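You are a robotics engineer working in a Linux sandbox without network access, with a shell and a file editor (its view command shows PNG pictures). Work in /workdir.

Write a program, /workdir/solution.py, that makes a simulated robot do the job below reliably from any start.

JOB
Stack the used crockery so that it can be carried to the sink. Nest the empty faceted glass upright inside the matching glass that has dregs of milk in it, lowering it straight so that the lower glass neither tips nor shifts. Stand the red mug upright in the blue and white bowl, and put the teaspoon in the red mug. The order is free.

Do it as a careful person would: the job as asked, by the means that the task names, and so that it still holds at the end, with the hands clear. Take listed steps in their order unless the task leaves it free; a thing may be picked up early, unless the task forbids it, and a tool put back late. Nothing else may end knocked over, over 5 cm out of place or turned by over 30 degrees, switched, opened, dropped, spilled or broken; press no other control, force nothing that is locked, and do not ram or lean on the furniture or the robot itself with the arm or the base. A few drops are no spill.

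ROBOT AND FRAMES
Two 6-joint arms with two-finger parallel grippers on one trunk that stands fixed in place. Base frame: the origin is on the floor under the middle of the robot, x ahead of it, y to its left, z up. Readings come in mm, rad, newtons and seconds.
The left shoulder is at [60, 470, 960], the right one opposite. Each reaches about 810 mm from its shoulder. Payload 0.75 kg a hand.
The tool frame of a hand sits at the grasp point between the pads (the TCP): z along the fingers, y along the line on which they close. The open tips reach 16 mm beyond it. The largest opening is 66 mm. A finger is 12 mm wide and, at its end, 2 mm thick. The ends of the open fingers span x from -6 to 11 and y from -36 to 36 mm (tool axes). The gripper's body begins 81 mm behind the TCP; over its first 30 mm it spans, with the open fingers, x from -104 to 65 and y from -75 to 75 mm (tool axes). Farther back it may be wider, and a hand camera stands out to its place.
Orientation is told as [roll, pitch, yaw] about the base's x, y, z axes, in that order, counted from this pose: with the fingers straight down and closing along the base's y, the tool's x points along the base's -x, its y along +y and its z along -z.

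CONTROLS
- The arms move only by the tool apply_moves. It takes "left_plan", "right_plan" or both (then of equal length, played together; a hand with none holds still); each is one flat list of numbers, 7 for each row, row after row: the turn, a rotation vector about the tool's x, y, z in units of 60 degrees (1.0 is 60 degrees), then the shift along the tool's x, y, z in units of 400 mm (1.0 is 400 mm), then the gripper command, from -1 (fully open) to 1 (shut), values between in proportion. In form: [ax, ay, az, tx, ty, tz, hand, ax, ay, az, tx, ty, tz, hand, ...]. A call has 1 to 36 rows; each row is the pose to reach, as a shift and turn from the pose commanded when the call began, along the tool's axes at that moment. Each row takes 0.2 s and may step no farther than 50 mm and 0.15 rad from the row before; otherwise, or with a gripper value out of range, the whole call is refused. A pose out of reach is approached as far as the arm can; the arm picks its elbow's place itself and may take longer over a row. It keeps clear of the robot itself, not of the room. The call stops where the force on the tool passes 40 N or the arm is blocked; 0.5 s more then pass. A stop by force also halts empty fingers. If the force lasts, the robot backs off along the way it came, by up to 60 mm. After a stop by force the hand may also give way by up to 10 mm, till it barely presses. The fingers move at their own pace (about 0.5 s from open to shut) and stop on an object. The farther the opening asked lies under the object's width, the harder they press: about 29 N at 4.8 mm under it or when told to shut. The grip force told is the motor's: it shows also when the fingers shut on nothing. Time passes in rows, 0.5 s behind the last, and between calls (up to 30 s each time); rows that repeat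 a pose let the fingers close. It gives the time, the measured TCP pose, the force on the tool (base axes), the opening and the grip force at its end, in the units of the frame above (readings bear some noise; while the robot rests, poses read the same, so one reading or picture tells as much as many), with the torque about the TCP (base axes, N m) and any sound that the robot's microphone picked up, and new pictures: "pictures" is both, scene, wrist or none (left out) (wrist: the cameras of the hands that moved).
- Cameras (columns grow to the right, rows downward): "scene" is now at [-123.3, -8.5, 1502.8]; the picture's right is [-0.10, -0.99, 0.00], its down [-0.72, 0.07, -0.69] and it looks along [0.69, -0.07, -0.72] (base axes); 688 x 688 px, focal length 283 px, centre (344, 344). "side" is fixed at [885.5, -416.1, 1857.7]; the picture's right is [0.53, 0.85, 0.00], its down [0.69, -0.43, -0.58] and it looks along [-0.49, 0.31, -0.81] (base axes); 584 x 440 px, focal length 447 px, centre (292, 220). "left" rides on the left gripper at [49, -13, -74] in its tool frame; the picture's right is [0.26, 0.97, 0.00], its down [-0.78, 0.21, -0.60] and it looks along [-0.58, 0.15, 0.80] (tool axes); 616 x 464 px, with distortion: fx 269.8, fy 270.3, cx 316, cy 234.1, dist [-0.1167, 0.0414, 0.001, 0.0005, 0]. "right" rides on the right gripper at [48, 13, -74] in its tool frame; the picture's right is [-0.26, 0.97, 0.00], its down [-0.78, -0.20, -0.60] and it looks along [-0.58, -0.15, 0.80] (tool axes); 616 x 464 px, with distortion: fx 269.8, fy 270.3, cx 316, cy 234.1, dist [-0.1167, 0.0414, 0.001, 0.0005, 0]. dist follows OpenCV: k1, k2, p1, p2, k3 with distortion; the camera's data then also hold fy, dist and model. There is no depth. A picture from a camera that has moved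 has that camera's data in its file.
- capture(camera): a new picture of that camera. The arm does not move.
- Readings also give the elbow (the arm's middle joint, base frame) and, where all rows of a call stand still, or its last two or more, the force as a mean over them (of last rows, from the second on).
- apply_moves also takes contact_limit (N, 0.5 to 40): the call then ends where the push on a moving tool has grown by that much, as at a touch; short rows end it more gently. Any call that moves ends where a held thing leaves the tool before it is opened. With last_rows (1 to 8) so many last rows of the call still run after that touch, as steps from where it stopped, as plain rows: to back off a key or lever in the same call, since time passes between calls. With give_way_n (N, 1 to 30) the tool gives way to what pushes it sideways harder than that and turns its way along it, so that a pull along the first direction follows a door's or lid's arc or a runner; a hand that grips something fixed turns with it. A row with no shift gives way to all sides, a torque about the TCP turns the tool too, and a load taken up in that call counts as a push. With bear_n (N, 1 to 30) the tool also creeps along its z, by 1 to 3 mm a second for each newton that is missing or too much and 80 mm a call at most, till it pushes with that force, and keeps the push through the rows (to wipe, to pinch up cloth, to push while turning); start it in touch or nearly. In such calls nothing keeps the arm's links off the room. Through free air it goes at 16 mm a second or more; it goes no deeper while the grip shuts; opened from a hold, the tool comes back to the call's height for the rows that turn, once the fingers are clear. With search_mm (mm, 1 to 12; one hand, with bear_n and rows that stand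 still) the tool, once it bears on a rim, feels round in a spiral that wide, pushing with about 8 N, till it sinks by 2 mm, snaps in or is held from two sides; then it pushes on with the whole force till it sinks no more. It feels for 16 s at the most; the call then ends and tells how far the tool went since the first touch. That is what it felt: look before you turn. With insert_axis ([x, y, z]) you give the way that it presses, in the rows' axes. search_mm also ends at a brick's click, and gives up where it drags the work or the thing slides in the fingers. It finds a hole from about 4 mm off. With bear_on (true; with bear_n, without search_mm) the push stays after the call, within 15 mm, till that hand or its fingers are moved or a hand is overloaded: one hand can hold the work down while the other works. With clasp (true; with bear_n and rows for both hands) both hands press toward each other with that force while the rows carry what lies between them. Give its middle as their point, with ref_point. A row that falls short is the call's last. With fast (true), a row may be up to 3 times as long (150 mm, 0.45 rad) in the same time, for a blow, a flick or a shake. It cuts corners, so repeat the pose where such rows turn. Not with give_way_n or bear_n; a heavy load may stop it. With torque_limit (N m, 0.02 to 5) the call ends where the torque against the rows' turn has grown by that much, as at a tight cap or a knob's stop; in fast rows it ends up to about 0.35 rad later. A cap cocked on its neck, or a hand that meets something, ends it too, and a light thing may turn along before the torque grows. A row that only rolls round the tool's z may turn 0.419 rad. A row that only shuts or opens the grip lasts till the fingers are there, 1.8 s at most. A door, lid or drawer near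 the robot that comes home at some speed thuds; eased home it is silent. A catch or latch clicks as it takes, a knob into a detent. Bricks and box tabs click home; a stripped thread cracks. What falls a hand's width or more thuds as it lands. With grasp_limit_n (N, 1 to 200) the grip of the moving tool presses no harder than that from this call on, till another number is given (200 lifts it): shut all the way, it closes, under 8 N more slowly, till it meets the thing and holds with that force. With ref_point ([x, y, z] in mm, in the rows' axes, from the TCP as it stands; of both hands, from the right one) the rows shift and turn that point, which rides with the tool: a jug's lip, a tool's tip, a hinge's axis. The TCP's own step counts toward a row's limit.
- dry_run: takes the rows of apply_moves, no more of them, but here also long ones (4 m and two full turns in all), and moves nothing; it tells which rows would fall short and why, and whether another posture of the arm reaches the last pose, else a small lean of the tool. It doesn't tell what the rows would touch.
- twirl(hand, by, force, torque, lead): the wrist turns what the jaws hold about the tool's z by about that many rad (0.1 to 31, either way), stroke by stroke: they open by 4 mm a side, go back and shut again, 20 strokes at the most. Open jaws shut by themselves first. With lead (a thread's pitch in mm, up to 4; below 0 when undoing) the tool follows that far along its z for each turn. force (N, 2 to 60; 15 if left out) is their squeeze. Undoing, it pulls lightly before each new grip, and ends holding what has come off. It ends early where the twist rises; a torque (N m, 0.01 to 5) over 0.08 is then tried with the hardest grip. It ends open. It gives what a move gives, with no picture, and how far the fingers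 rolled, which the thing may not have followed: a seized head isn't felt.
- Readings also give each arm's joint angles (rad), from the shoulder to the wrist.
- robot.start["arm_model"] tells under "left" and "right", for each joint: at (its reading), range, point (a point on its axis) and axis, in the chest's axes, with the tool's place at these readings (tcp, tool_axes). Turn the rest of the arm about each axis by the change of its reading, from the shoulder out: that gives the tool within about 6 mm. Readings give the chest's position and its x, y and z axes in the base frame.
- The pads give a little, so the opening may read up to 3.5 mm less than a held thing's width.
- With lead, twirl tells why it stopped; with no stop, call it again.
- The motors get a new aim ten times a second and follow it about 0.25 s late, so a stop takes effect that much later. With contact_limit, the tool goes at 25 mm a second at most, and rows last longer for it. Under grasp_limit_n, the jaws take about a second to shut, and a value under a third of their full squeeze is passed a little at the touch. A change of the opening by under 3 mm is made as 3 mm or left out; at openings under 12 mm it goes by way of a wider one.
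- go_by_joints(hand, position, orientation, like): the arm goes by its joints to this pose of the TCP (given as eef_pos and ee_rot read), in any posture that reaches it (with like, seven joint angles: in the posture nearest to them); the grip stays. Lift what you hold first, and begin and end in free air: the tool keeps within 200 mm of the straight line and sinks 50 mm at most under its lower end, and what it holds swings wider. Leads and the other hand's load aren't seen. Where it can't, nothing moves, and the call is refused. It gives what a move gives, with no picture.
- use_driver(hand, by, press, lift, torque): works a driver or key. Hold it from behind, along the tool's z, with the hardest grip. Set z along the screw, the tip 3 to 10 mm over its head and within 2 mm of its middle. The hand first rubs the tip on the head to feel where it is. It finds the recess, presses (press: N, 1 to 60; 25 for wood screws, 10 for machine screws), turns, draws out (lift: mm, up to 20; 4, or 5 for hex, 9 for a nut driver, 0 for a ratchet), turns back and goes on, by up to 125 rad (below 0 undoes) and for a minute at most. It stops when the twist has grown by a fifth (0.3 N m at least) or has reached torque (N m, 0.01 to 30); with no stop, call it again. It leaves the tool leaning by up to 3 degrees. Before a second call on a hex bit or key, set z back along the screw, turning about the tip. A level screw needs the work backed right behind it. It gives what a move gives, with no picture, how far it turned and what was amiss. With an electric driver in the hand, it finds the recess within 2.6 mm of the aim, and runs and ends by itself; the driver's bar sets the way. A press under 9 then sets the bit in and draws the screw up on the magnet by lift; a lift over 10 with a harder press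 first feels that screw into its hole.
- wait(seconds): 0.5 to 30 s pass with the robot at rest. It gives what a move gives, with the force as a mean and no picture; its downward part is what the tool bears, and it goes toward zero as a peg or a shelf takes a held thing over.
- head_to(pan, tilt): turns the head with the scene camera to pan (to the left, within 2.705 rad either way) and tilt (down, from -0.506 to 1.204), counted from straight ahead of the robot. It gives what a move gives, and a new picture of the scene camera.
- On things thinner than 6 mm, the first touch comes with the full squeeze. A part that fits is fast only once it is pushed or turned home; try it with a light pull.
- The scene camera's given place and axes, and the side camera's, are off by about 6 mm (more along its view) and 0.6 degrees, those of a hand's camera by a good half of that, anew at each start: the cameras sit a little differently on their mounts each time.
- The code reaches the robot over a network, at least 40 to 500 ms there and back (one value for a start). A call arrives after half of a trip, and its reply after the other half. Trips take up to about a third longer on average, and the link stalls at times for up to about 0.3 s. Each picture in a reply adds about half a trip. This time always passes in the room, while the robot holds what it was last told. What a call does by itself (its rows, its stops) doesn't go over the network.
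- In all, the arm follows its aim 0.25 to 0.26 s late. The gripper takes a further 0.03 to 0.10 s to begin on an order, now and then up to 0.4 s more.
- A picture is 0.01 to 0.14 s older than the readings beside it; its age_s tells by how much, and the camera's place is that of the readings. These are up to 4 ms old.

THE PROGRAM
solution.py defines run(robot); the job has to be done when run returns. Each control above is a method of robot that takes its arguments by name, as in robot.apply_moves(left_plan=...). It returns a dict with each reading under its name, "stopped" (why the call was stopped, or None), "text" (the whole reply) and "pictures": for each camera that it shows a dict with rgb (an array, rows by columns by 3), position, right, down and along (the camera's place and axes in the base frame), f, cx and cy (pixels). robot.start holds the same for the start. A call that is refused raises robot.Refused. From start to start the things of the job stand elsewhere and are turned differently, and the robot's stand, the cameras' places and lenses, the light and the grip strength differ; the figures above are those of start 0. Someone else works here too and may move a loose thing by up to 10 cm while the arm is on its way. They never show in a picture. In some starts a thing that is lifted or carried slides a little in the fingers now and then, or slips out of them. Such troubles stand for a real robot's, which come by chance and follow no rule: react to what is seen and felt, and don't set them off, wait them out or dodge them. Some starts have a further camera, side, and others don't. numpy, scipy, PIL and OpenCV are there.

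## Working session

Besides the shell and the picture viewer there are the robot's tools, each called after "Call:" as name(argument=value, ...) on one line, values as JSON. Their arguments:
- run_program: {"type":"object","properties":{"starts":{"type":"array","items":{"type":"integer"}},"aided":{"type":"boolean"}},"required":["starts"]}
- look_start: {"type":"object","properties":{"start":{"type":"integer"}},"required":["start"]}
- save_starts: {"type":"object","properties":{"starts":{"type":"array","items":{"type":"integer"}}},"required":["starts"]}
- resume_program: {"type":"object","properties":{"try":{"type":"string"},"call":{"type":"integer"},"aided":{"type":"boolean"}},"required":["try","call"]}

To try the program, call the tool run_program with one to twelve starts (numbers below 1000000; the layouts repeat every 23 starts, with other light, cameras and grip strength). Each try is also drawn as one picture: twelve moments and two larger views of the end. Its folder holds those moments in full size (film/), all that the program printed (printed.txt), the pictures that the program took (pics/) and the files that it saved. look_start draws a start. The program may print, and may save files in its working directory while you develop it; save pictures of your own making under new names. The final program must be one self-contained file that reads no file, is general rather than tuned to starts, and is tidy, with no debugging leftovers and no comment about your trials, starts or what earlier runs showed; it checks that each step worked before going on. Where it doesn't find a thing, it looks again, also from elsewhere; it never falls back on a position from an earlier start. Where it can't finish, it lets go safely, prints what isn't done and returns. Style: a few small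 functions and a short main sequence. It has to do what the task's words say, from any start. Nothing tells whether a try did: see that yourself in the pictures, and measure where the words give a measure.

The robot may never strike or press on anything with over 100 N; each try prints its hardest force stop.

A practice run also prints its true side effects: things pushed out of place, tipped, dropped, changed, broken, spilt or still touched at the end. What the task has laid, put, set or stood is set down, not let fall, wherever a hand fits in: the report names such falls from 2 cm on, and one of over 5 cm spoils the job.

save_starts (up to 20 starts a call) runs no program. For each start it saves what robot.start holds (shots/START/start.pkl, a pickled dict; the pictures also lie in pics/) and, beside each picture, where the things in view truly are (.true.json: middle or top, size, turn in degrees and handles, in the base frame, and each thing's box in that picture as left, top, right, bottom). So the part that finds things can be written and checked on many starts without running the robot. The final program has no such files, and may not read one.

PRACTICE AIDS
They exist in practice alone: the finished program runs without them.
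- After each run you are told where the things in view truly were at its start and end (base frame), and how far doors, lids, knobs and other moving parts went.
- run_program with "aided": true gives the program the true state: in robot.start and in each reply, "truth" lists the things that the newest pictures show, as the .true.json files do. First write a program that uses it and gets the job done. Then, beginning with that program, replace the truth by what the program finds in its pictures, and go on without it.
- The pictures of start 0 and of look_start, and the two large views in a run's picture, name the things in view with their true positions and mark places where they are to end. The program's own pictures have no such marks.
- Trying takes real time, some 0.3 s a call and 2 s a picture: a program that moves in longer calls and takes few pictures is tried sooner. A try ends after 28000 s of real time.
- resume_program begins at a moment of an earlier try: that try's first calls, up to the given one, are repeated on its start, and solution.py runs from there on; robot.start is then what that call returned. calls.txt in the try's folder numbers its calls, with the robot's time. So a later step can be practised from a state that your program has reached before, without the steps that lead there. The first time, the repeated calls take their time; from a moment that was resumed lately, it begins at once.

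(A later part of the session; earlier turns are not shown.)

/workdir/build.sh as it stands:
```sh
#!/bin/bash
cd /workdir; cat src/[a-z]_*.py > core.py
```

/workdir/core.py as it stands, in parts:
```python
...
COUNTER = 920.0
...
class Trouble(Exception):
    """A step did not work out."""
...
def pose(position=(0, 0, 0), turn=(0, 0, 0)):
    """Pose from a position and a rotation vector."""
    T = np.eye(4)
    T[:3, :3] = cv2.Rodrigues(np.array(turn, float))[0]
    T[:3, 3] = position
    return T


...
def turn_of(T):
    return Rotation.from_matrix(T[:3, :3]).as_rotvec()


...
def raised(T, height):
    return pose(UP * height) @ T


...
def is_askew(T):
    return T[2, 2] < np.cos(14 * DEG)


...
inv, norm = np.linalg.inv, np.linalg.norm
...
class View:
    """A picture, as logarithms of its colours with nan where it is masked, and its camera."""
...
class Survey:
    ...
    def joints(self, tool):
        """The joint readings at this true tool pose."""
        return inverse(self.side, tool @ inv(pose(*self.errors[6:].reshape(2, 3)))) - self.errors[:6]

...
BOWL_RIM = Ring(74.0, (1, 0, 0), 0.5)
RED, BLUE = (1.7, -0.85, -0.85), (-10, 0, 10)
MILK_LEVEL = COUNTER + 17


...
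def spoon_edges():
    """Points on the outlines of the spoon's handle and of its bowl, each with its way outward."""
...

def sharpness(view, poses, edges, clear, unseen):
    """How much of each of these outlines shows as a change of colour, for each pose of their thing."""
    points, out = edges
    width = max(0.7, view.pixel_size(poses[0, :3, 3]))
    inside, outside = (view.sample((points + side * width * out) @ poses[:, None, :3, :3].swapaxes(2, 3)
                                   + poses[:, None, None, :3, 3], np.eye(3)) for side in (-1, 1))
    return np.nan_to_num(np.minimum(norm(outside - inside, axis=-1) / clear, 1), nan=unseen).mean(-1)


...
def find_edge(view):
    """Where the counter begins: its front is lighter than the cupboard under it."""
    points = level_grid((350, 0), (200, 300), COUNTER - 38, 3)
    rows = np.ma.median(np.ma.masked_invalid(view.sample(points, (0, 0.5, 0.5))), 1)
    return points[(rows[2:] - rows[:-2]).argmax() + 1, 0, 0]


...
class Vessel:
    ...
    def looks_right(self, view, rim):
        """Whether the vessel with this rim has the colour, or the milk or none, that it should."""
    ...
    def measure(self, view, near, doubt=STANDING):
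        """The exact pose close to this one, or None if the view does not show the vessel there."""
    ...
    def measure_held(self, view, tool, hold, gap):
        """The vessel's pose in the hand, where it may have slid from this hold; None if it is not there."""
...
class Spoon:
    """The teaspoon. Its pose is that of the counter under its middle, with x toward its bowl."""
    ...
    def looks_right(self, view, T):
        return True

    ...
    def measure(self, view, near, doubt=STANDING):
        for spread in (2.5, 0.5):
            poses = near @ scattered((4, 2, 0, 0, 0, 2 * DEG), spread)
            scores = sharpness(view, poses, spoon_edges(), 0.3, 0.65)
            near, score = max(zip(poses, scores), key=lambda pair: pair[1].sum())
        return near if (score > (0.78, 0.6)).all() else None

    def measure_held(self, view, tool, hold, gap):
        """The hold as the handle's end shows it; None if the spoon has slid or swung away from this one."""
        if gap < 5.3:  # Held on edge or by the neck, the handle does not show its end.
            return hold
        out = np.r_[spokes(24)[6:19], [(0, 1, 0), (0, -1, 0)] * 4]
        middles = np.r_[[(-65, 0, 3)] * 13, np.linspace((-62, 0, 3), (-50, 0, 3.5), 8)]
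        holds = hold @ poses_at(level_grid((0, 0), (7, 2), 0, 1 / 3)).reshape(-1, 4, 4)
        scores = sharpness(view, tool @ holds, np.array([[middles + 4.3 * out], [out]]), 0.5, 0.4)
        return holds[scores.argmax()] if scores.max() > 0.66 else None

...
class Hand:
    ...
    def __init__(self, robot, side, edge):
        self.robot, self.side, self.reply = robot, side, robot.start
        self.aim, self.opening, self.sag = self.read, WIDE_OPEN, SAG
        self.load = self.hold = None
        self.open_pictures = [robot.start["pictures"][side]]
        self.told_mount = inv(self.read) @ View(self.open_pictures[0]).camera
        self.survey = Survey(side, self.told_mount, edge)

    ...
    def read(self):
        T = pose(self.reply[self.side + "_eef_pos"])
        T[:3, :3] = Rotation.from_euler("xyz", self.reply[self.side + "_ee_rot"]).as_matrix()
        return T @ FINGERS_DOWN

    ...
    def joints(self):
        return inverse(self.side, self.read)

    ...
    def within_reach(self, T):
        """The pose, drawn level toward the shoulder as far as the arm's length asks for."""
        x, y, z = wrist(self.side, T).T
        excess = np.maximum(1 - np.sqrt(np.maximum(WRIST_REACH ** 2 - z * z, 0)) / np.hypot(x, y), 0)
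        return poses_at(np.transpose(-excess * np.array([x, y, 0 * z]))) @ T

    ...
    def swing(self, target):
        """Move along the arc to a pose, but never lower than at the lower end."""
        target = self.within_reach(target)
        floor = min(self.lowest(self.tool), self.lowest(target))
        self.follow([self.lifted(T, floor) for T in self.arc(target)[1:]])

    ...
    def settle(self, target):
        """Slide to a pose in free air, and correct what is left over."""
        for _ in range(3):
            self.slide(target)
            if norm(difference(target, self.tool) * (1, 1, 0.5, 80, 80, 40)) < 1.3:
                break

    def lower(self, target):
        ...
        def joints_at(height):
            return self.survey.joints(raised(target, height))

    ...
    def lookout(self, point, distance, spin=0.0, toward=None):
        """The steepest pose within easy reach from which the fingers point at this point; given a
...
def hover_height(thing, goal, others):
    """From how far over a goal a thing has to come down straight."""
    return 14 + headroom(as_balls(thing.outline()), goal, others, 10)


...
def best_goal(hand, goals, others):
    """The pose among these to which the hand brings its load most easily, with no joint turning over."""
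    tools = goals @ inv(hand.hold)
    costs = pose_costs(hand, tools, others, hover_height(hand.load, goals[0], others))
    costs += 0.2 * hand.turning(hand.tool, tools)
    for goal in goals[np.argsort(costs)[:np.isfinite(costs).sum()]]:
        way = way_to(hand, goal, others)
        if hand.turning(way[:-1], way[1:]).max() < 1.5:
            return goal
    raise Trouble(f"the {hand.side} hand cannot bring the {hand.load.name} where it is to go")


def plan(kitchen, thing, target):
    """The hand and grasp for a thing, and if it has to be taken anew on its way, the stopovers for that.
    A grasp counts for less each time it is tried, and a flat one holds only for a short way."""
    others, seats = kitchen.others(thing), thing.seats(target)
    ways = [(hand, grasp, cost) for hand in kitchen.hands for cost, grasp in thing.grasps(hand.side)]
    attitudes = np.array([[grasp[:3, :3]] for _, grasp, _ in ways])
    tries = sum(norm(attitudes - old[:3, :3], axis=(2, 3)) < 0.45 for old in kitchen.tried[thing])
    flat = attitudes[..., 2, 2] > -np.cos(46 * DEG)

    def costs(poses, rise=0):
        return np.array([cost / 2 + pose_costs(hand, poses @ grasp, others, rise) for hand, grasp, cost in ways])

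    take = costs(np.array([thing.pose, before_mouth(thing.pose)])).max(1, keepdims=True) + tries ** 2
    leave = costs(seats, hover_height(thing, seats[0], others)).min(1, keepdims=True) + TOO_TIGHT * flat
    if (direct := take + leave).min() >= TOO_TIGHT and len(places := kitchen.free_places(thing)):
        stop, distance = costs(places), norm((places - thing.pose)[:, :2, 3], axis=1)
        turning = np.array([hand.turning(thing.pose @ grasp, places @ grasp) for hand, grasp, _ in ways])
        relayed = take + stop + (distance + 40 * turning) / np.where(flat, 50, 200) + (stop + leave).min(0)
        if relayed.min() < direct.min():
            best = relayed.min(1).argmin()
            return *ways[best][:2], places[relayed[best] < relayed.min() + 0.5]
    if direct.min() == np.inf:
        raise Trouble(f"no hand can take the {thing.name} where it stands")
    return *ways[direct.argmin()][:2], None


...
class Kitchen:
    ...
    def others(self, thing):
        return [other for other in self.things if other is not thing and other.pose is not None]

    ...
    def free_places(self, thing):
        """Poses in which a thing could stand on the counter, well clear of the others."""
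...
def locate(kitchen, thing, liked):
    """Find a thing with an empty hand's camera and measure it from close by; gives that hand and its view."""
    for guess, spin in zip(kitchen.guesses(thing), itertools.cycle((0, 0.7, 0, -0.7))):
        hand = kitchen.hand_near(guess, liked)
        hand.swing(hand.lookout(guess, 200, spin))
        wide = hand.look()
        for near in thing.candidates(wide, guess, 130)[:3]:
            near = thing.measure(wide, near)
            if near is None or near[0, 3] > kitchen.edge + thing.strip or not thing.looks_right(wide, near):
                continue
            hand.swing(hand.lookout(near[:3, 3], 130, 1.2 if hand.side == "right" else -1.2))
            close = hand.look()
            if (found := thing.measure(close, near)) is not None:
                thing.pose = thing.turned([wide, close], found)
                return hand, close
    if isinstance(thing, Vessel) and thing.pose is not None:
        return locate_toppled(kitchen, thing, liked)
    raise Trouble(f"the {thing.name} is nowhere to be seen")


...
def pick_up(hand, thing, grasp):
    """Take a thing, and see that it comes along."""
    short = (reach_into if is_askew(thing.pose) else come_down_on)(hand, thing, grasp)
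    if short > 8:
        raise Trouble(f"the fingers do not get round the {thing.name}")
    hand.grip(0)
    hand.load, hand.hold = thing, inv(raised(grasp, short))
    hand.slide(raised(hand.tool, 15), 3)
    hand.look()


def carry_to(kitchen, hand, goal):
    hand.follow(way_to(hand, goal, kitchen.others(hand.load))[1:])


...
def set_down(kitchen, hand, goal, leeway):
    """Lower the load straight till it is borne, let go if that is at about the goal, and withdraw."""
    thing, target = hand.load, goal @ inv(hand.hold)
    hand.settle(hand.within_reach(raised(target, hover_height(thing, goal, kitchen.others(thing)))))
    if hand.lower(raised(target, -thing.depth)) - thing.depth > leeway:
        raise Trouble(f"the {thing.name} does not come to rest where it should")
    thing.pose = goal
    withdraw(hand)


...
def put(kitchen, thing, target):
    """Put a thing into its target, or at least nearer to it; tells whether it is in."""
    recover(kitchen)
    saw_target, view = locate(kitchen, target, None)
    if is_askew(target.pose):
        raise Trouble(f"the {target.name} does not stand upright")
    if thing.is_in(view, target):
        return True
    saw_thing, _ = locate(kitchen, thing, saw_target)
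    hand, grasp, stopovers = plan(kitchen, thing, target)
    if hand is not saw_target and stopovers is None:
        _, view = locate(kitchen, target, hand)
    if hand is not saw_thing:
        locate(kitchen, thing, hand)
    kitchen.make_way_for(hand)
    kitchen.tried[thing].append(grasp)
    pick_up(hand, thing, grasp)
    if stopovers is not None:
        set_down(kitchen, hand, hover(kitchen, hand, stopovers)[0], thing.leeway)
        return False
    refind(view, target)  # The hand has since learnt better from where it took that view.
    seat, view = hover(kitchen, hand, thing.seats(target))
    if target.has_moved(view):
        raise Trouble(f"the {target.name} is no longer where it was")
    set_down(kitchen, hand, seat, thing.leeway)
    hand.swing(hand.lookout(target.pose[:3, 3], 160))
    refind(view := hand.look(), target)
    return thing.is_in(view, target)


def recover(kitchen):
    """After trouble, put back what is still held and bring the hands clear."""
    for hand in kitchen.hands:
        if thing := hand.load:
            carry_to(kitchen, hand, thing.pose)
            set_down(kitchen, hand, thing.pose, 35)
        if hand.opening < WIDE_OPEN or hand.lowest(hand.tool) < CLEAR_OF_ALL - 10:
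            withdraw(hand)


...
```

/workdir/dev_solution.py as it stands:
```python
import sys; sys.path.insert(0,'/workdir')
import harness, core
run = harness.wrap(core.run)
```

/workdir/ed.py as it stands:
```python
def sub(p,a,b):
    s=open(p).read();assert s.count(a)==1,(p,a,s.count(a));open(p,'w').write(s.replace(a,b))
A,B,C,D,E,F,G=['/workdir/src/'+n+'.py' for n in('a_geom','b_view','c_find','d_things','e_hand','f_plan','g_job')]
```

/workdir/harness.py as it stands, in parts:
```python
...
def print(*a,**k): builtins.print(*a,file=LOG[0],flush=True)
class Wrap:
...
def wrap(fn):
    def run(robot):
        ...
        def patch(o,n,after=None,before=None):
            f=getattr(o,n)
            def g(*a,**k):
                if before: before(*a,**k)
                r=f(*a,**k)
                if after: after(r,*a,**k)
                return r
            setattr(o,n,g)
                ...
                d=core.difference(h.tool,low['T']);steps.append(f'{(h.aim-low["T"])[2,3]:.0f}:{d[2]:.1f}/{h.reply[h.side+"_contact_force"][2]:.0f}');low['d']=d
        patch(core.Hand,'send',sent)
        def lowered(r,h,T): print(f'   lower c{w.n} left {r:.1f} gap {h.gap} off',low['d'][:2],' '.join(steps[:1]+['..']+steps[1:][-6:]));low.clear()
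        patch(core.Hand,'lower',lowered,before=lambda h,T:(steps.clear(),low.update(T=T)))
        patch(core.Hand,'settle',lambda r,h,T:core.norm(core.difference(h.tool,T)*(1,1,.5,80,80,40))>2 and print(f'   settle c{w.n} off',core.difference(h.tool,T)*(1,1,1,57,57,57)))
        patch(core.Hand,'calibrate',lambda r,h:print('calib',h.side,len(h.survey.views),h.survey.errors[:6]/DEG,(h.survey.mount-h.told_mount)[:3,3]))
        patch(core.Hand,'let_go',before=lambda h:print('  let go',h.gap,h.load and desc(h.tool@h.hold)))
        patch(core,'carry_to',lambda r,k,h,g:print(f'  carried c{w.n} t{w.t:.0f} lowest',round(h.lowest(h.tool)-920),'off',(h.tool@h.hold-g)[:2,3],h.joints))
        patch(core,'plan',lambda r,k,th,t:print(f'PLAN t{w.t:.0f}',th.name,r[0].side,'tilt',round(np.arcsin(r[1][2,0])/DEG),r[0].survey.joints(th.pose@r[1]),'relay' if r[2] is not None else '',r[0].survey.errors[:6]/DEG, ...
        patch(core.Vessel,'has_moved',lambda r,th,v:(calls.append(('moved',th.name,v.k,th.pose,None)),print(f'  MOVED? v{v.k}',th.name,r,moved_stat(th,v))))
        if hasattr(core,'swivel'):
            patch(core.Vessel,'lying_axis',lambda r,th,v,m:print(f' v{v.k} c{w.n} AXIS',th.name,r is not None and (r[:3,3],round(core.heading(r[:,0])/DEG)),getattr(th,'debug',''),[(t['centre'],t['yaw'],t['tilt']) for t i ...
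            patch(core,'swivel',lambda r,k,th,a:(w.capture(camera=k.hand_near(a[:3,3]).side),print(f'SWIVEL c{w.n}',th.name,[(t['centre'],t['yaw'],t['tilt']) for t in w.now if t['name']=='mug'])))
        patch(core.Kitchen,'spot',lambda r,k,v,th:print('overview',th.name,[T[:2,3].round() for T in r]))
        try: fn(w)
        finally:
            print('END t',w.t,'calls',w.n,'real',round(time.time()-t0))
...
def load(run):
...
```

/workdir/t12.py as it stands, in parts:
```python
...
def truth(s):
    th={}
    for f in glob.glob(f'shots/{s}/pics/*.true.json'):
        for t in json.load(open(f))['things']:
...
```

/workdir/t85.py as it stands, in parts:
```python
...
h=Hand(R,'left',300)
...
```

View /workdir/v/a.png

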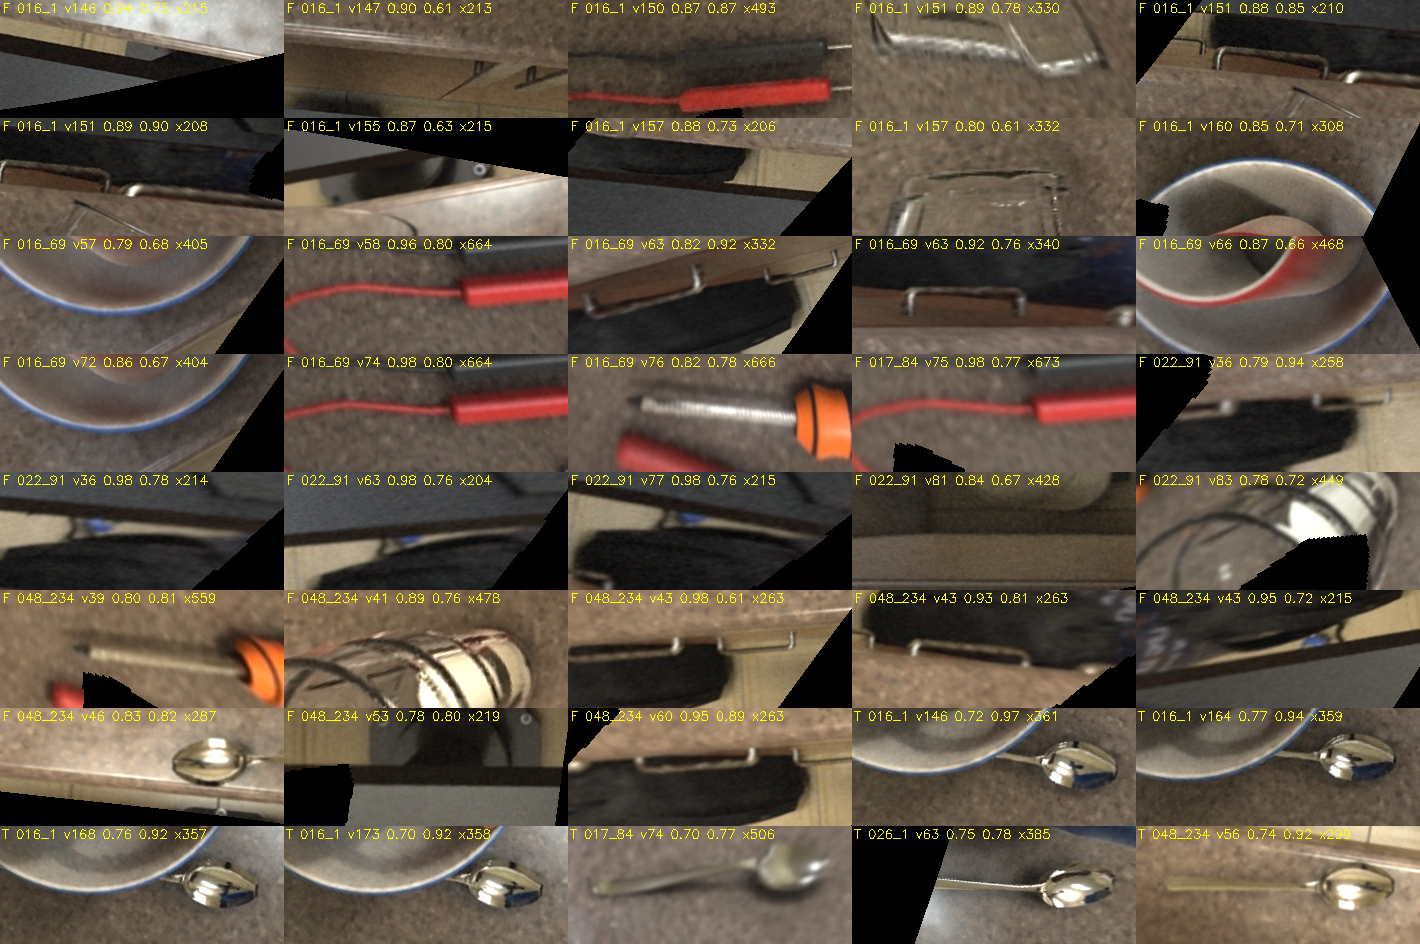

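```bash
cd /workdir && rm -rf src_bak14 && cp -r src src_bak14 && python3 - <<'E'
from ed import *
sub(C,'''def sharpness(view, poses, edges, clear, unseen):
    """How much of each of these outlines shows as a change of colour, for each pose of their thing."""''',
'''def sharpness(view, poses, edges, mixes, unseen):
    """How much of each of these outlines shows as a change in these mixes of the colours, for each
    pose of their thing."""''')
sub(C,'''+ poses[:, None, None, :3, 3], np.eye(3)) for side in (-1, 1))
    return np.nan_to_num(np.minimum(norm(outside - inside, axis=-1) / clear, 1), nan=unseen).mean(-1)''',
'''+ poses[:, None, None, :3, 3], mixes) for side in (-1, 1))
    return np.nan_to_num(np.minimum(norm(outside - inside, axis=-1), 1), nan=unseen).mean(-1)''')
sub(C,'''RED, BLUE = (1.7, -0.85, -0.85), (-10, 0, 10)
''','''RED, BLUE = (1.7, -0.85, -0.85), (-10, 0, 10)
SHADE_AND_HUE = np.array([(1.92, 1.92, 1.92), (-6.7, 13.4, -6.7)]).T
''')
sub(D,'spoon_edges(), 0.3, 0.65)','spoon_edges(), SHADE_AND_HUE, 0.65)')
sub(D,'[out]]), 0.5, 0.4)','[out]]), 2 * np.eye(3), 0.4)')
sub(G,'''            if near is None or near[0, 3] > kitchen.edge + thing.strip or not thing.looks_right(wide, near):
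                continue
            hand.swing(hand.lookout(near[:3, 3], 130, 1.2 if hand.side == "right" else -1.2))''',
'''            if near is None or not 0 < near[0, 3] - kitchen.edge < thing.strip or not thing.looks_right(wide, near):
                continue
            hand.swing(hand.lookout(near[:3, 3], 130, spin + (1.2 if hand.side == "right" else -1.2)))''')
sub(F,'''def plan(kitchen, thing, target):
    """The hand and grasp for a thing, and if it has to be taken anew on its way, the stopovers for that.
    A grasp counts for less each time it is tried, and a flat one holds only for a short way."""''',
'''def plan(kitchen, thing, target, takers):
    """Which of these hands takes a thing, its grasp, and if it has to be taken anew on its way, the stopovers
    for that. A grasp counts for less each time it is tried, and a flat one holds only for a short way."""''')
sub(F,'''    leave = costs(seats''','''    take[[hand not in takers for hand, _, _ in ways]] = np.inf
    leave = costs(seats''')
sub(G,'''    hand, grasp, stopovers = plan(kitchen, thing, target)
    if hand is not saw_target and stopovers is None:
        _, view = locate(kitchen, target, hand)
    if hand is not saw_thing:
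        locate(kitchen, thing, hand)
''','''    hand, grasp, stopovers = plan(kitchen, thing, target, kitchen.hands)
    if hand is not saw_thing:
        locate(kitchen, thing, hand)
        hand, grasp, stopovers = plan(kitchen, thing, target, [hand])
    if hand is not saw_target and stopovers is None:
        _, view = locate(kitchen, target, hand)
''')
sub(G,'''def recover(kitchen):
    """After trouble, put back what is still held and bring the hands clear."""
    for hand in kitchen.hands:
        if thing := hand.load:
            carry_to(kitchen, hand, thing.pose)
            set_down(kitchen, hand, thing.pose, 35)
''','''def put_back(kitchen, hand):
    """Set the load down where it came from, or failing that, at a free place ever farther from there."""
    thing = hand.load
    places = np.r_[[thing.pose], kitchen.free_places(thing)]
    zones = np.ceil(norm((places - thing.pose)[:, :2, 3], axis=1) / 80)
    for zone in np.unique(zones):
        try:
            goal = best_goal(hand, places[zones == zone], kitchen.others(thing))
            carry_to(kitchen, hand, goal)
            return set_down(kitchen, hand, goal, 35)
        except Trouble:
            if hand.load is None:
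                raise
    raise Trouble(f"there is no place to put the {thing.name} back")


def recover(kitchen):
    """After trouble, put back what is still held and bring the hands clear."""
    for hand in kitchen.hands:
        if hand.load:
            put_back(kitchen, hand)
''')
s=open('harness.py').read()
s=s.replace("patch(core,'plan',lambda r,k,th,t:","patch(core,'plan',lambda r,k,th,t,*a:")
open('harness.py','w').write(s)
E
./build.sh; awk 'length>120' core.py; cat t14.py; cat t49.py
```

```text
from harness import *
from core import *
from t12 import truth
import time
class R: pass
def things():
    return dict(bowl=Vessel('bowl',(BOWL_RIM,),(68,),tint=BLUE),mug=Vessel('red mug',(MUG_RIM,MUG_FLOOR),(95,109),tint=RED,handle=True,pinch=27,depth=14),milk=Vessel('glass with milk',(GLASS_RIM,GLASS_LEDGE),(90,),milk=True),glass=Vessel('empty glass',(GLASS_RIM,GLASS_LEDGE,GLASS_FLOOR),(90,117),pinch=21,depth=-3,lying=78),spoon=Spoon())
def setup(s):
    r=R();r.start=pickle.load(open(f'shots/{s}/start.pkl','rb'));T=truth(s)
    K=things();k=Kitchen.__new__(Kitchen);k.things=list(K.values());k.tried={t:[] for t in k.things};k.edge=find_edge(View(r.start['pictures']['scene']));k.hands=[Hand(r,x,k.edge) for x in('left','right')]
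    for n,t in K.items():
        c=centre(T[n]);c[2]=920+t.height;t.pose=pose(c)@turn_z(T[n]['yaw']*DEG if n in('mug','spoon') else 0)
    return k,K
def put_at(h,T):
    T=T@FINGERS_DOWN;h.reply={**h.reply,h.side+'_eef_pos':T[:3,3],h.side+'_ee_rot':Rotation.from_matrix(T[:3,:3]).as_euler('xyz')}
if __name__=='__main__':
  for s in (map(int,sys.argv[1:]) if sys.argv[1:] else range(23)):
    k,K=setup(s);t0=time.time();out=[]
    for a,b in(('glass','milk'),('mug','bowl'),('spoon','mug')):
        th=K[a];oth=k.others(th)
        for n in range(4):
            try: h,g,stop=plan(k,th,K[b])
            except Trouble as e: out.append(f'{a} NONE');th.pose=th.seats(K[b])[0];break
            G=th.pose@g;put_at(h,raised(G,15));h.load,h.hold=th,inv(g);goal=best_goal(h,th.seats(K[b]) if stop is None else stop,oth);E=goal@g;h.load=None
            out.append(f'{a} {h.side[0]} t{np.arcsin(G[2,0])/DEG:.0f}{"/%.0f neck"%(np.arcsin(G[2,1])/DEG) if a=="spoon" and carry(g,(3.5,0,16))[0]>-20 else " x%.0f"%carry(g,(3.5,0,16))[0] if a=="spoon" else ""} e{h.survey.joints(G)[2]:.1f}>{h.survey.joints(raised(E,hover_height(th,goal,oth)))[2]:.1f} c{pose_costs(h,G[None],oth)[0]:.1f}>{pose_costs(h,E[None],oth)[0]:.1f}'+(f' RELAY{goal[:2,3].round()}' if stop is not None else ''));th.pose=goal
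            if stop is None: break
    print(s,int(k.edge),' | '.join(out),round(time.time()-t0,1))
# planner coverage under displacement
import os;os.environ['OMP_NUM_THREADS']='1';os.environ['OPENBLAS_NUM_THREADS']='1'
from t14 import *
from multiprocessing import Pool
cv2.setNumThreads(1)
def job(a):
    s,name,seed=a
    rng=np.random.default_rng(seed*100+s);k,K=setup(s)
    pair={'glass':0,'milk':0,'mug':1,'bowl':1,'spoon':2}[name];out=[];tight=False
    for i,(a,b) in enumerate((('glass','milk'),('mug','bowl'),('spoon','mug'))):
        th=K[a]
        if i==pair:
            t=K[name];p0=t.pose
            for _ in range(100):
                r=rng.uniform(40,100);an=rng.uniform(0,6.28)
                t.pose=pose((r*np.cos(an),r*np.sin(an),0))@p0@turn_z(rng.normal()*.3)
                O=carry(t.pose,t.outline())
                if O[:,0].min()>k.edge+10 and O[:,0].max()<k.edge+300 and clearance(O*(1,1,0),k.others(t)).min()>15: break
            info=(t.pose[:2,3].round().tolist(),round(heading(t.pose[:,0])/DEG))
        for n in range(4):
            try: h,g,stop=plan(k,th,K[b])
            except Trouble as e: return (s,name,seed,'NONE',a,n,info if i>=pair else None)
            h.load,h.hold=th,inv(g);put_at(h,raised(th.pose@g,15))
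            try: goal=best_goal(h,th.seats(K[b]) if stop is None else stop,k.others(th));h.load=None
            except Trouble: return (s,name,seed,'NOWAY',a,n,info if i>=pair else None)
            if max(pose_costs(h,np.array([th.pose@g,goal@g]),k.others(th)))>=10: tight=True
            th.pose=goal
            if stop is None: break
        else: return (s,name,seed,'LOOP',a,n,info if i>=pair else None)
        out.append(n)
    return (s,name,seed,'tight' if tight else 'ok',out,info)
if __name__=='__main__':
    t0=time.time()
    jobs=[(s,n,seed) for n in sys.argv[2:] for s in range(23) for seed in range(int(sys.argv[1]))]
    with Pool(os.cpu_count()) as p: R=p.map(job,jobs,1)
    for n in sys.argv[2:]:
        r=[x for x in R if x[1]==n];print(n,'fail',sum(x[3]!='ok' for x in r),'of',len(r),'relays',np.mean([x[4] for x in r if x[3]=='ok'],0)*100)
        for x in r:
            if x[3]!='ok': print('   ',x)
    print(time.time()-t0)
```

```bash
cd /workdir && sed -i 's/plan(k,th,K\[b\])/plan(k,th,K[b],k.hands)/' t14.py t49.py && cat > t94.py <<'E'
import glob,json,builtins
from harness import *
from core import *
out=[]
for d in sorted(glob.glob('runs/0[1-4]*')):
    f=d+'/pics/001_scene'
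    try:
        j=json.load(open(f+'.json'));j['rgb']=cv2.imread(f+'.png')[:,:,::-1]
    except Exception: continue
    s=int(d.split('start')[1])%23
    try: out.append((s,find_edge(View(j))))
    except Exception as e: pass
from t12 import truth
for s in range(23):
    e=np.array([x for a,x in out if a==s]);T=truth(s)
    builtins.print(s,len(e),e.min() if len(e) else None,e.max() if len(e) else None,'spoon-edge min',round(T['spoon']['centre'][0]-e.max()) if len(e) else None)
E
python3 t94.py
```

```text
0 10 375.0 402.0 spoon-edge min 16
1 11 219.0 252.0 spoon-edge min 15
2 7 378.0 399.0 spoon-edge min 10
3 8 321.0 336.0 spoon-edge min 35
4 14 276.0 285.0 spoon-edge min 13
5 13 375.0 393.0 spoon-edge min 16
6 5 321.0 339.0 spoon-edge min 41
7 7 375.0 393.0 spoon-edge min 47
8 4 273.0 288.0 spoon-edge min 2
9 10 327.0 339.0 spoon-edge min 29
10 4 276.0 291.0 spoon-edge min 19
11 4 324.0 336.0 spoon-edge min 39
12 11 318.0 345.0 spoon-edge min 30
13 4 327.0 339.0 spoon-edge min 31
14 4 324.0 339.0 spoon-edge min 14
15 7 372.0 393.0 spoon-edge min 45
16 8 321.0 351.0 spoon-edge min 8
17 5 324.0 333.0 spoon-edge min 31
18 5 273.0 279.0 spoon-edge min 31
19 6 369.0 399.0 spoon-edge min 37
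20 7 276.0 294.0 spoon-edge min 50
21 5 375.0 387.0 spoon-edge min 15
22 7 264.0 300.0 spoon-edge min 28
```

```bash
cd /workdir && python3 - <<'E'
from ed import *
sub(G,'''not 0 < near[0, 3] - kitchen.edge < thing.strip or not''','''not -30 < near[0, 3] - kitchen.edge < thing.strip or not''')
E
./build.sh; awk 'length>120' core.py; python3 t14.py 0 2 5 8 21 2>&1 | cut -c1-260
cat > t95.py <<'E'
import builtins
from harness import *
from core import *
import core_047
V=load('048_start234')
for kind,name,k,near,T in V.calls:
    if kind=='measure' and name=='teaspoon' and norm(near[:2,3]-(298,128))<15:
        builtins.print(k,core_047.Spoon().measure(V[k],near) is not None,Spoon().measure(V[k],near) is not None,end=' | ')
    if kind=='held' and name=='teaspoon':
        v=V[k];a,b=(M.Spoon().measure_held(v,v.tool,inv(v.tool)@near,v.gap) for M in (core_047,core));builtins.print('held same',np.allclose(a,b))
E
python3 t95.py
```

```text
0 387 glass r t20 e1.1>1.2 c0.7>0.0 | mug r t40 e1.0>1.0 c1.4>0.8 RELAY[517.   0.] | mug l t40 e1.0>1.7 c0.8>0.0 | spoon r t-40 x-30 e1.2>0.9 c0.3>2.2 RELAY[517.   0.] | spoon l t-40 x-30 e0.9>1.4 c2.2>0.2 5.4
2 378 glass r t20 e1.5>1.7 c0.0>0.0 | mug l t20 e1.5>1.7 c0.0>0.0 | spoon l t-35 x-30 e1.4>1.3 c0.1>0.3 1.4
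5 390 glass r t10 e1.4>1.4 c0.4>0.0 | mug l t30 e1.1>1.5 c0.7>0.0 | spoon l t-35 x-30 e1.5>1.7 c0.1>0.3 1.4
8 288 glass r t-0 e1.5>1.3 c0.0>0.0 | mug l t30 e1.1>1.7 c0.7>0.0 | spoon l t-35 x-30 e2.1>1.8 c0.1>0.3 1.3
21 378 glass r t10 e1.0>1.4 c0.7>0.0 | mug l t10 e1.1>1.4 c0.7>0.0 | spoon l t-25 x-30 e1.0>1.3 c0.9>0.7 1.3
33 True True | 34 False True | 35 True True | 36 False True | 37 True True | 38 False True | 46 False True | 51 True True | 52 False True | 53 True True | 54 False True | 55 True True | 56 False False | 64 False True | 69 True True | 70 False True | 71 True True | 72 False True | 73 True True | 74 True True | held same True
held same True
```

```bash
cd /workdir; cat > dev_back.py <<'E'
import sys; sys.path.insert(0,'/workdir')
import harness, core
P = core.plan; last = []
def plan(k, th, t, takers):
    if len(takers) == 1 and th.name == 'red mug' and not k.tried[th]: return last[-1]
    last.append(P(k, th, t, takers)); return last[-1]
core.plan = plan
run = harness.wrap(core.run)
E
cp dev_back.py solution.py
```

```text
(no output)
```

Call:
run_program(starts=[230], aided=true)

```text
start 230: the program ran to its end; ended at 782 s after 401 calls; force stops 0; side effects: none; picture: runs/049_start230/film.png
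truly, at the start (base frame, mm): faceted glass middle [527.0, -132.0, 965.0], turned 124.0 degrees; faceted glass middle [541.0, -402.0, 965.0], turned -56.0 degrees; mug middle [542.0, 7.0, 967.0], turned 81.0 degrees; cereal bowl middle [455.0, 228.0, 954.0], turned 135.0 degrees; teaspoon middle [418.0, 30.0, 927.0], turned 98.0 degrees; black probe middle [645.0, 378.0, 926.0], turned -90.0 degrees; red probe middle [670.0, 378.0, 926.0], turned -90.0 degrees
truly, at the end (base frame, mm): faceted glass middle [540.0, -401.0, 996.0], turned 93.0 degrees; faceted glass middle [540.0, -401.0, 965.0], turned -57.0 degrees; mug middle [460.0, 238.0, 980.0], turned 75.0 degrees; cereal bowl middle [456.0, 227.0, 954.0], turned 136.0 degrees; teaspoon middle [474.0, 216.0, 1003.0], turned 164.0 degrees; black probe middle [645.0, 378.0, 926.0], turned -90.0 degrees
truly, parts that move: multimeter dial turns from -90 (shut) to 90 (open) degrees: 0 at the start, 0 to 0 on the way, 0 at the end; tool drawer slides from 0 (shut) to 420 (open) mm: 0 at the start, 0 to 0 on the way, 0 at the end
c104 Trouble: the right hand cannot bring the red mug where it is to go.
c156 Trouble: the red mug does not come to rest where it should.
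c198 Trouble: the right hand cannot bring the red mug where it is to go.
```

```bash
cd /workdir && cp core_047.py solution.py; grep -n "PLAN\|HELD\|Trouble\|lower\|carried\|STOP\|IS_IN.*True" runs/049_start230/log.txt | sed -n '7,60p' | cut -c1-200
```

```text
28:  IS_IN v14 empty glass True 0.87 [ 541.5 -401.7 1041.8] yaw 0 tilt 2.4 [('facet', 540, -401, 996, 1), ('facet', 540, -401, 965, 0), ('mug', 542, 7, 967, 0), ('cerea', 455, 228, 954, 0), ('teasp', 
36:PLAN t139 red mug right tilt 40 [ 0.8  0.6  1.  -0.4  0.9 -2.6] relay [-0.5 -0.3  0.6  1.3 -1.3  2. ] [-1.   0.1  1.5] 23
40:PLAN t158 red mug right tilt 40 [ 0.8  0.7  0.9 -0.4  1.  -2.6] relay [-0.5 -0.2  0.3  1.3 -1.1  1.9] [-1.  0.  2.] 28
43:   lower c101 left 1.1 gap 27.5 off [1.3 0. ] 51:27.8/7 .. 27:9.5/6 22:4.4/5 15:2.3/1 6:1.7/10 -4:1.2/13 1:1.1/-1
44: v23 c104 HELD red mug: a=1.00 [ 540.2  -12.5 1018.6] yaw 82 tilt 9.9 hold [  4.5 -37.3  -1.9] chg [-5.   1.   2.7 -1.7  8.7 -2.8] | err [-3.2  2.1 -2.9] true yaw 79.0 tilt 9
45:Trouble: the right hand cannot bring the red mug where it is to go.
46:  carried c105 t197 lowest 18 off [0.8 1.8] [ 0.8  0.5  1.  -0.4  1.2 -2.3]
47:   lower c112 left 12.4 gap 5.9 off [ 1.8 -0.1] 43:20.2/2 .. 31:17.2/4 18:13.2/2 11:12.3/14 8:12.3/15 13:12.4/-1
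56:PLAN t246 red mug right tilt 40 [ 0.8  0.5  1.3 -0.3  0.8 -2.7] relay [-0.5 -0.1  0.2  1.3 -1.1  1.9] [-1.1 -0.1  1.6] 40
59:   lower c144 left 0.5 gap 27.7 off [ 0.5 -0.1] 15:20.6/7 .. 1:6.2/7 -2:3.8/6 -5:2.5/8 -8:1.8/11 -11:1.0/12 -5:0.5/-1
60: v30 c147 HELD red mug: a=1.00 [ 515.5  -81.3 1022.6] yaw 59 tilt 4.2 hold [ 6.  35.9 -6.4] chg [-3.8 -2.4 -1.3 -0.1  5.3  1.5] | err [ 2.8 -0.3 -1.9] true yaw 57.0 tilt 4
61:  carried c149 t294 lowest 49 off [-16.  -17.8] [0.8 0.6 0.8 0.1 1.2 2.8]
62: v31 c150 HELD red mug: a=1.00 [ 503.6  -17.9 1065. ] yaw 89 tilt 1.2 hold [ 6.  35.6 -6.7] chg [-0.  -0.3 -0.4 -0.6 -0.2  0.4] | err [ 5.3  3.1 -0.5] true yaw 88.0 tilt 1
63:   lower c156 left 33.6 gap 7.1 off [-2.  -1.4] 52:20.5/2 .. 50:28.4/-4 44:27.2/5 55:33.6/-12
64:Trouble: the red mug does not come to rest where it should.
65:  carried c158 t315 lowest 57 off [-1.1  0.8] [ 0.8  0.5  0.9 -0.2  1.1 -2.9]
66:   lower c167 left 13.8 gap 7.1 off [0.3 0.9] 23:24.0/5 .. 17:18.3/5 13:13.9/7 10:13.7/12 7:13.8/16 13:13.8/-2
75:PLAN t367 red mug right tilt 40 [ 0.8  0.5  1.3 -0.6  1.  -2.1] relay [-0.5 -0.1  0.1  1.3 -1.   1.9] [-1.  -0.   1.7] 52
78:   lower c195 left 1.4 gap 28.1 off [ 0.4 -0.2] 18:22.0/8 .. 13:16.7/8 9:13.1/7 6:9.7/7 3:7.6/7 0:3.2/5 -3:1.4/7
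79: v38 c198 HELD red mug: a=1.00 [ 517.3  -80.5 1019.2] yaw 61 tilt 8.5 hold [  4.9 -36.8  -2.6] chg [-4.3  1.5  1.7 -1.5  8.6 -1.7] | err [-1.9  4.8 -1.3] true yaw 59.0 tilt 8
80:Trouble: the right hand cannot bring the red mug where it is to go.
81:  carried c199 t399 lowest 19 off [-1.1  1.2] [ 0.8  0.5  1.  -0.4  1.2 -2.3]
82:   lower c207 left 12.9 gap 5.7 off [1.1 0.8] 48:20.8/2 .. 36:18.7/2 24:15.8/4 12:12.9/3 9:12.9/12 6:12.9/17 12:12.9/-1
91:PLAN t449 red mug right tilt 40 [ 0.8  0.5  1.2 -0.3  0.8 -2.7] relay [-0.5 -0.1  0.2  1.2 -1.1  2. ] [-1.1 -0.   1.7] 64
94:   lower c237 left 1.3 gap 27.7 off [1.  0.3] 16:22.5/8 .. 7:12.4/1 4:11.2/7 1:7.7/8 -2:4.8/7 -5:2.3/7 -8:1.3/11
95: v45 c240 HELD red mug: a=1.00 [ 518.6  -78.5 1023.2] yaw 61 tilt 3.5 hold [ 5.9 35.8 -6.1] chg [-3.5 -2.5 -1.7  0.6  3.9  0.2] | err [ 2.7 -0.4 -1.3] true yaw 58.0 tilt 3
96:  carried c242 t496 lowest 47 off [-13.4 -16.6] [0.8 0.6 0.8 0.1 1.1 2.8]
97: v46 c243 HELD red mug: a=1.00 [ 506.7  -16.5 1062.5] yaw 90 tilt 1.6 hold [ 5.8 35.8 -5.8] chg [-0.1  0.1  0.3  0.2 -0.4 -0.4] | err [ 5.7  2.5 -1. ] true yaw 87.0 tilt 2
99:   lower c254 left 13.4 gap 7.6 off [-0.9 -0.3] 61:30.7/4 .. 49:23.5/4 43:16.9/4 40:13.6/4 37:13.7/2 33:13.7/5 39:13.4/-11
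108:PLAN t545 red mug left tilt 40 [-0.8  0.6  1.  -0.3  0.8 -2.8]  [-0.9  0.1  0.1  2.1  0.3  2. ] [-0.8  0.3  0.3] 42
111:   lower c283 left 1.5 gap 27.9 off [ 1.3 -0.9] 58:27.6/6 .. 55:26.2/6 45:24.1/2 31:19.2/6 16:11.5/7 7:2.9/7 4:1.5/10
112: v53 c286 HELD red mug: a=1.00 [ 507.3    3.6 1028.1] yaw 88 tilt 3.7 hold [  4.4 -35.7  -5.6] chg [-4.8  2.6 -1.3 -0.9  4.  -0.4] | err [-4.1  4.6  1.6] true yaw 88.0 tilt 4
114:  carried c287 t579 lowest 106 off [ 0.7 -1.9] [-0.4 -0.   1.5 -0.5  1.2 -2.2]
115: v54 c288 HELD red mug: a=1.00 [ 451.4  220.8 1121.5] yaw 75 tilt 0.6 hold [  4.7 -35.5  -6.1] chg [ 0.2  0.2 -0.5  0.  -0.1 -0.4] | err [-1.7  2.1  0. ] true yaw 75.0 tilt 1
117:   lower c302 left 12.3 gap 8.0 off [ 1.  -0.3] 89:75.3/3 .. 30:23.5/4 25:18.4/5 21:14.6/5 17:13.1/8 14:12.5/14 19:12.3/3
121:  IS_IN v55 red mug True 1.0 [ 451.5  222.1 1028.5] yaw 76 tilt 1.7 [('facet', 540, -401, 996, 1), ('facet', 540, -401, 965, 0), ('mug', 460, 238, 980, 1), ('cerea', 456, 227, 954, 0), ('teasp', 4
129:PLAN t628 teaspoon left tilt 15 [-0.8  0.7  0.9 -0.2  1.3 -2.6] relay [-0.9 -0.   0.3  2.   0.2  2.1] [-0.6  0.2  0.3] 62
132:   lower c331 left 8.1 gap 27.9 off [0.5 0.8] 37:31.0/6 .. 16:11.1/7 13:8.1/11 10:7.9/13 7:7.9/6 4:7.9/11 13:8.1/2
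133: v62 c334 HELD teaspoon: a=0.89 [415.6  32.1 936. ] yaw 98 tilt 0.1 hold [-25.5  -0.    9.7] chg [ 0.3 -0.   0.1  0.  -0.   0. ] | err [-3.4  1.1 -0. ] true yaw 98.0 tilt 0
134:  carried c336 t665 lowest 146 off [-3.2 -0.4] [-0.2  0.5  0.8  0.2  2.   0.9]
135: v63 c337 HELD teaspoon: a=0.85 [ 516.7  401.1 1066.4] yaw -60 tilt 0.9 hold [-24.2   0.7  10.1] chg [ 1.3  0.7  0.3  0.  -0.   0. ] | err [-2.3  2.1 -1.6] true yaw -60.0 tilt 1
136:   lower c341 left 1.1 gap 6.7 off [0.3 0.5] 3:5.0/6 .. 0:1.1/4
145:PLAN t700 teaspoon left tilt -35 [ 0.2  0.2  1.8 -0.7  1.   1.5]  [-0.8 -0.1  0.3  2.   0.2  2.1] [-0.6  0.1  0.5] 79
148:   lower c370 left 7.6 gap 27.9 off [0.5 1.5] 32:30.1/7 .. 12:10.4/7 9:8.0/7 6:7.9/10 3:7.8/16 -0:7.5/19 9:7.6/5
149: v70 c373 HELD teaspoon: a=0.97 [518.2 398.2 935.2] yaw -59 tilt 0.8 hold [-19.9  -1.   35.4] chg [-0.3 -1.   0.2  0.  -0.   0. ] | err [-2.8 -0.8  1.2] true yaw -59.0 tilt 5
151:  carried c374 t740 lowest 150 off [ 0.1 -0.9] [-0.7 -0.1  1.4  0.3  1.1  2.6]
152: v71 c375 HELD teaspoon: a=1.00 [ 462.1  218.1 1141.5] yaw 164 tilt 79.7 hold [-19.1  -0.7  34.9] chg [ 0.8  0.3 -0.6  0.  -0.   0. ] | err [4.1 0.1 7.5] true yaw 162.0 tilt 80
154:   lower c393 left 0.1 gap 6.9 off [0.1 0.6] 108:96.5/8 .. 13:16.5/8 9:12.8/7 6:9.3/7 3:5.7/7 1:3.0/7 -2:0.1/7
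157:  IS_IN v72 teaspoon True 0.97 [ 461.9  219.3 1007.6] yaw 165 tilt 80.0 [('facet', 540, -401, 996, 1), ('facet', 540, -401, 965, 0), ('mug', 460, 238, 980, 1), ('cerea', 456, 227, 954, 0), ('teasp
```

```bash
cd /workdir && python3 - <<'E'
from ed import *
sub(F,'''    """The pose among these to which the hand brings its load most easily, with no joint turning over."""
    tools =''','''    """The pose among these to which the hand brings its load most easily, with no joint turning over.
    On the counter a load may keep a small lean that it took in the fingers, for it rights itself there."""
    lean = pose(turn=turn_of(hand.grasp @ hand.hold))
    if goals[0, 2, 3] < COUNTER + hand.load.height + 7 and not is_askew(lean):
        goals = goals @ lean
    tools =''')
sub(E,'self.load = self.hold = None','self.load = self.grasp = self.hold = None')
sub(G,'hand.load, hand.hold = thing, inv(raised(grasp, short))','hand.load, hand.grasp, hand.hold = thing, grasp, inv(raised(grasp, short))')
sub(E,'''        """Slide to a pose in free air, and correct what is left over."""
''','''        """Slide to a pose in free air, and correct what is left over."""
        target = self.within_reach(target)
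''')
sub(E,'return self.survey.joints(raised(target, height))','return self.survey.joints(self.within_reach(raised(target, height)))')
sub(G,'hand.settle(hand.within_reach(raised(target, hover_height(thing, goal, kitchen.others(thing)))))','hand.settle(raised(target, hover_height(thing, goal, kitchen.others(thing))))')
for f in ('t14.py','t49.py'):
    s=open(f).read().replace('h.load,h.hold=th,inv(g)','h.load,h.grasp,h.hold=th,g,inv(g)');open(f,'w').write(s)
E
./build.sh; awk 'length>120' core.py; python3 t14.py 0 21 2>&1 | cut -c1-260; cp dev_solution.py solution.py
```

```text
0 387 glass r t20 e1.1>1.2 c0.7>0.0 | mug r t40 e1.0>1.0 c1.4>0.8 RELAY[517.   0.] | mug l t40 e1.0>1.7 c0.8>0.0 | spoon r t-40 x-30 e1.2>0.9 c0.3>2.2 RELAY[517.   0.] | spoon l t-40 x-30 e0.9>1.4 c2.2>0.2 4.8
21 378 glass r t10 e1.0>1.4 c0.7>0.0 | mug l t10 e1.1>1.4 c0.7>0.0 | spoon l t-25 x-30 e1.0>1.3 c0.9>0.7 1.2
```

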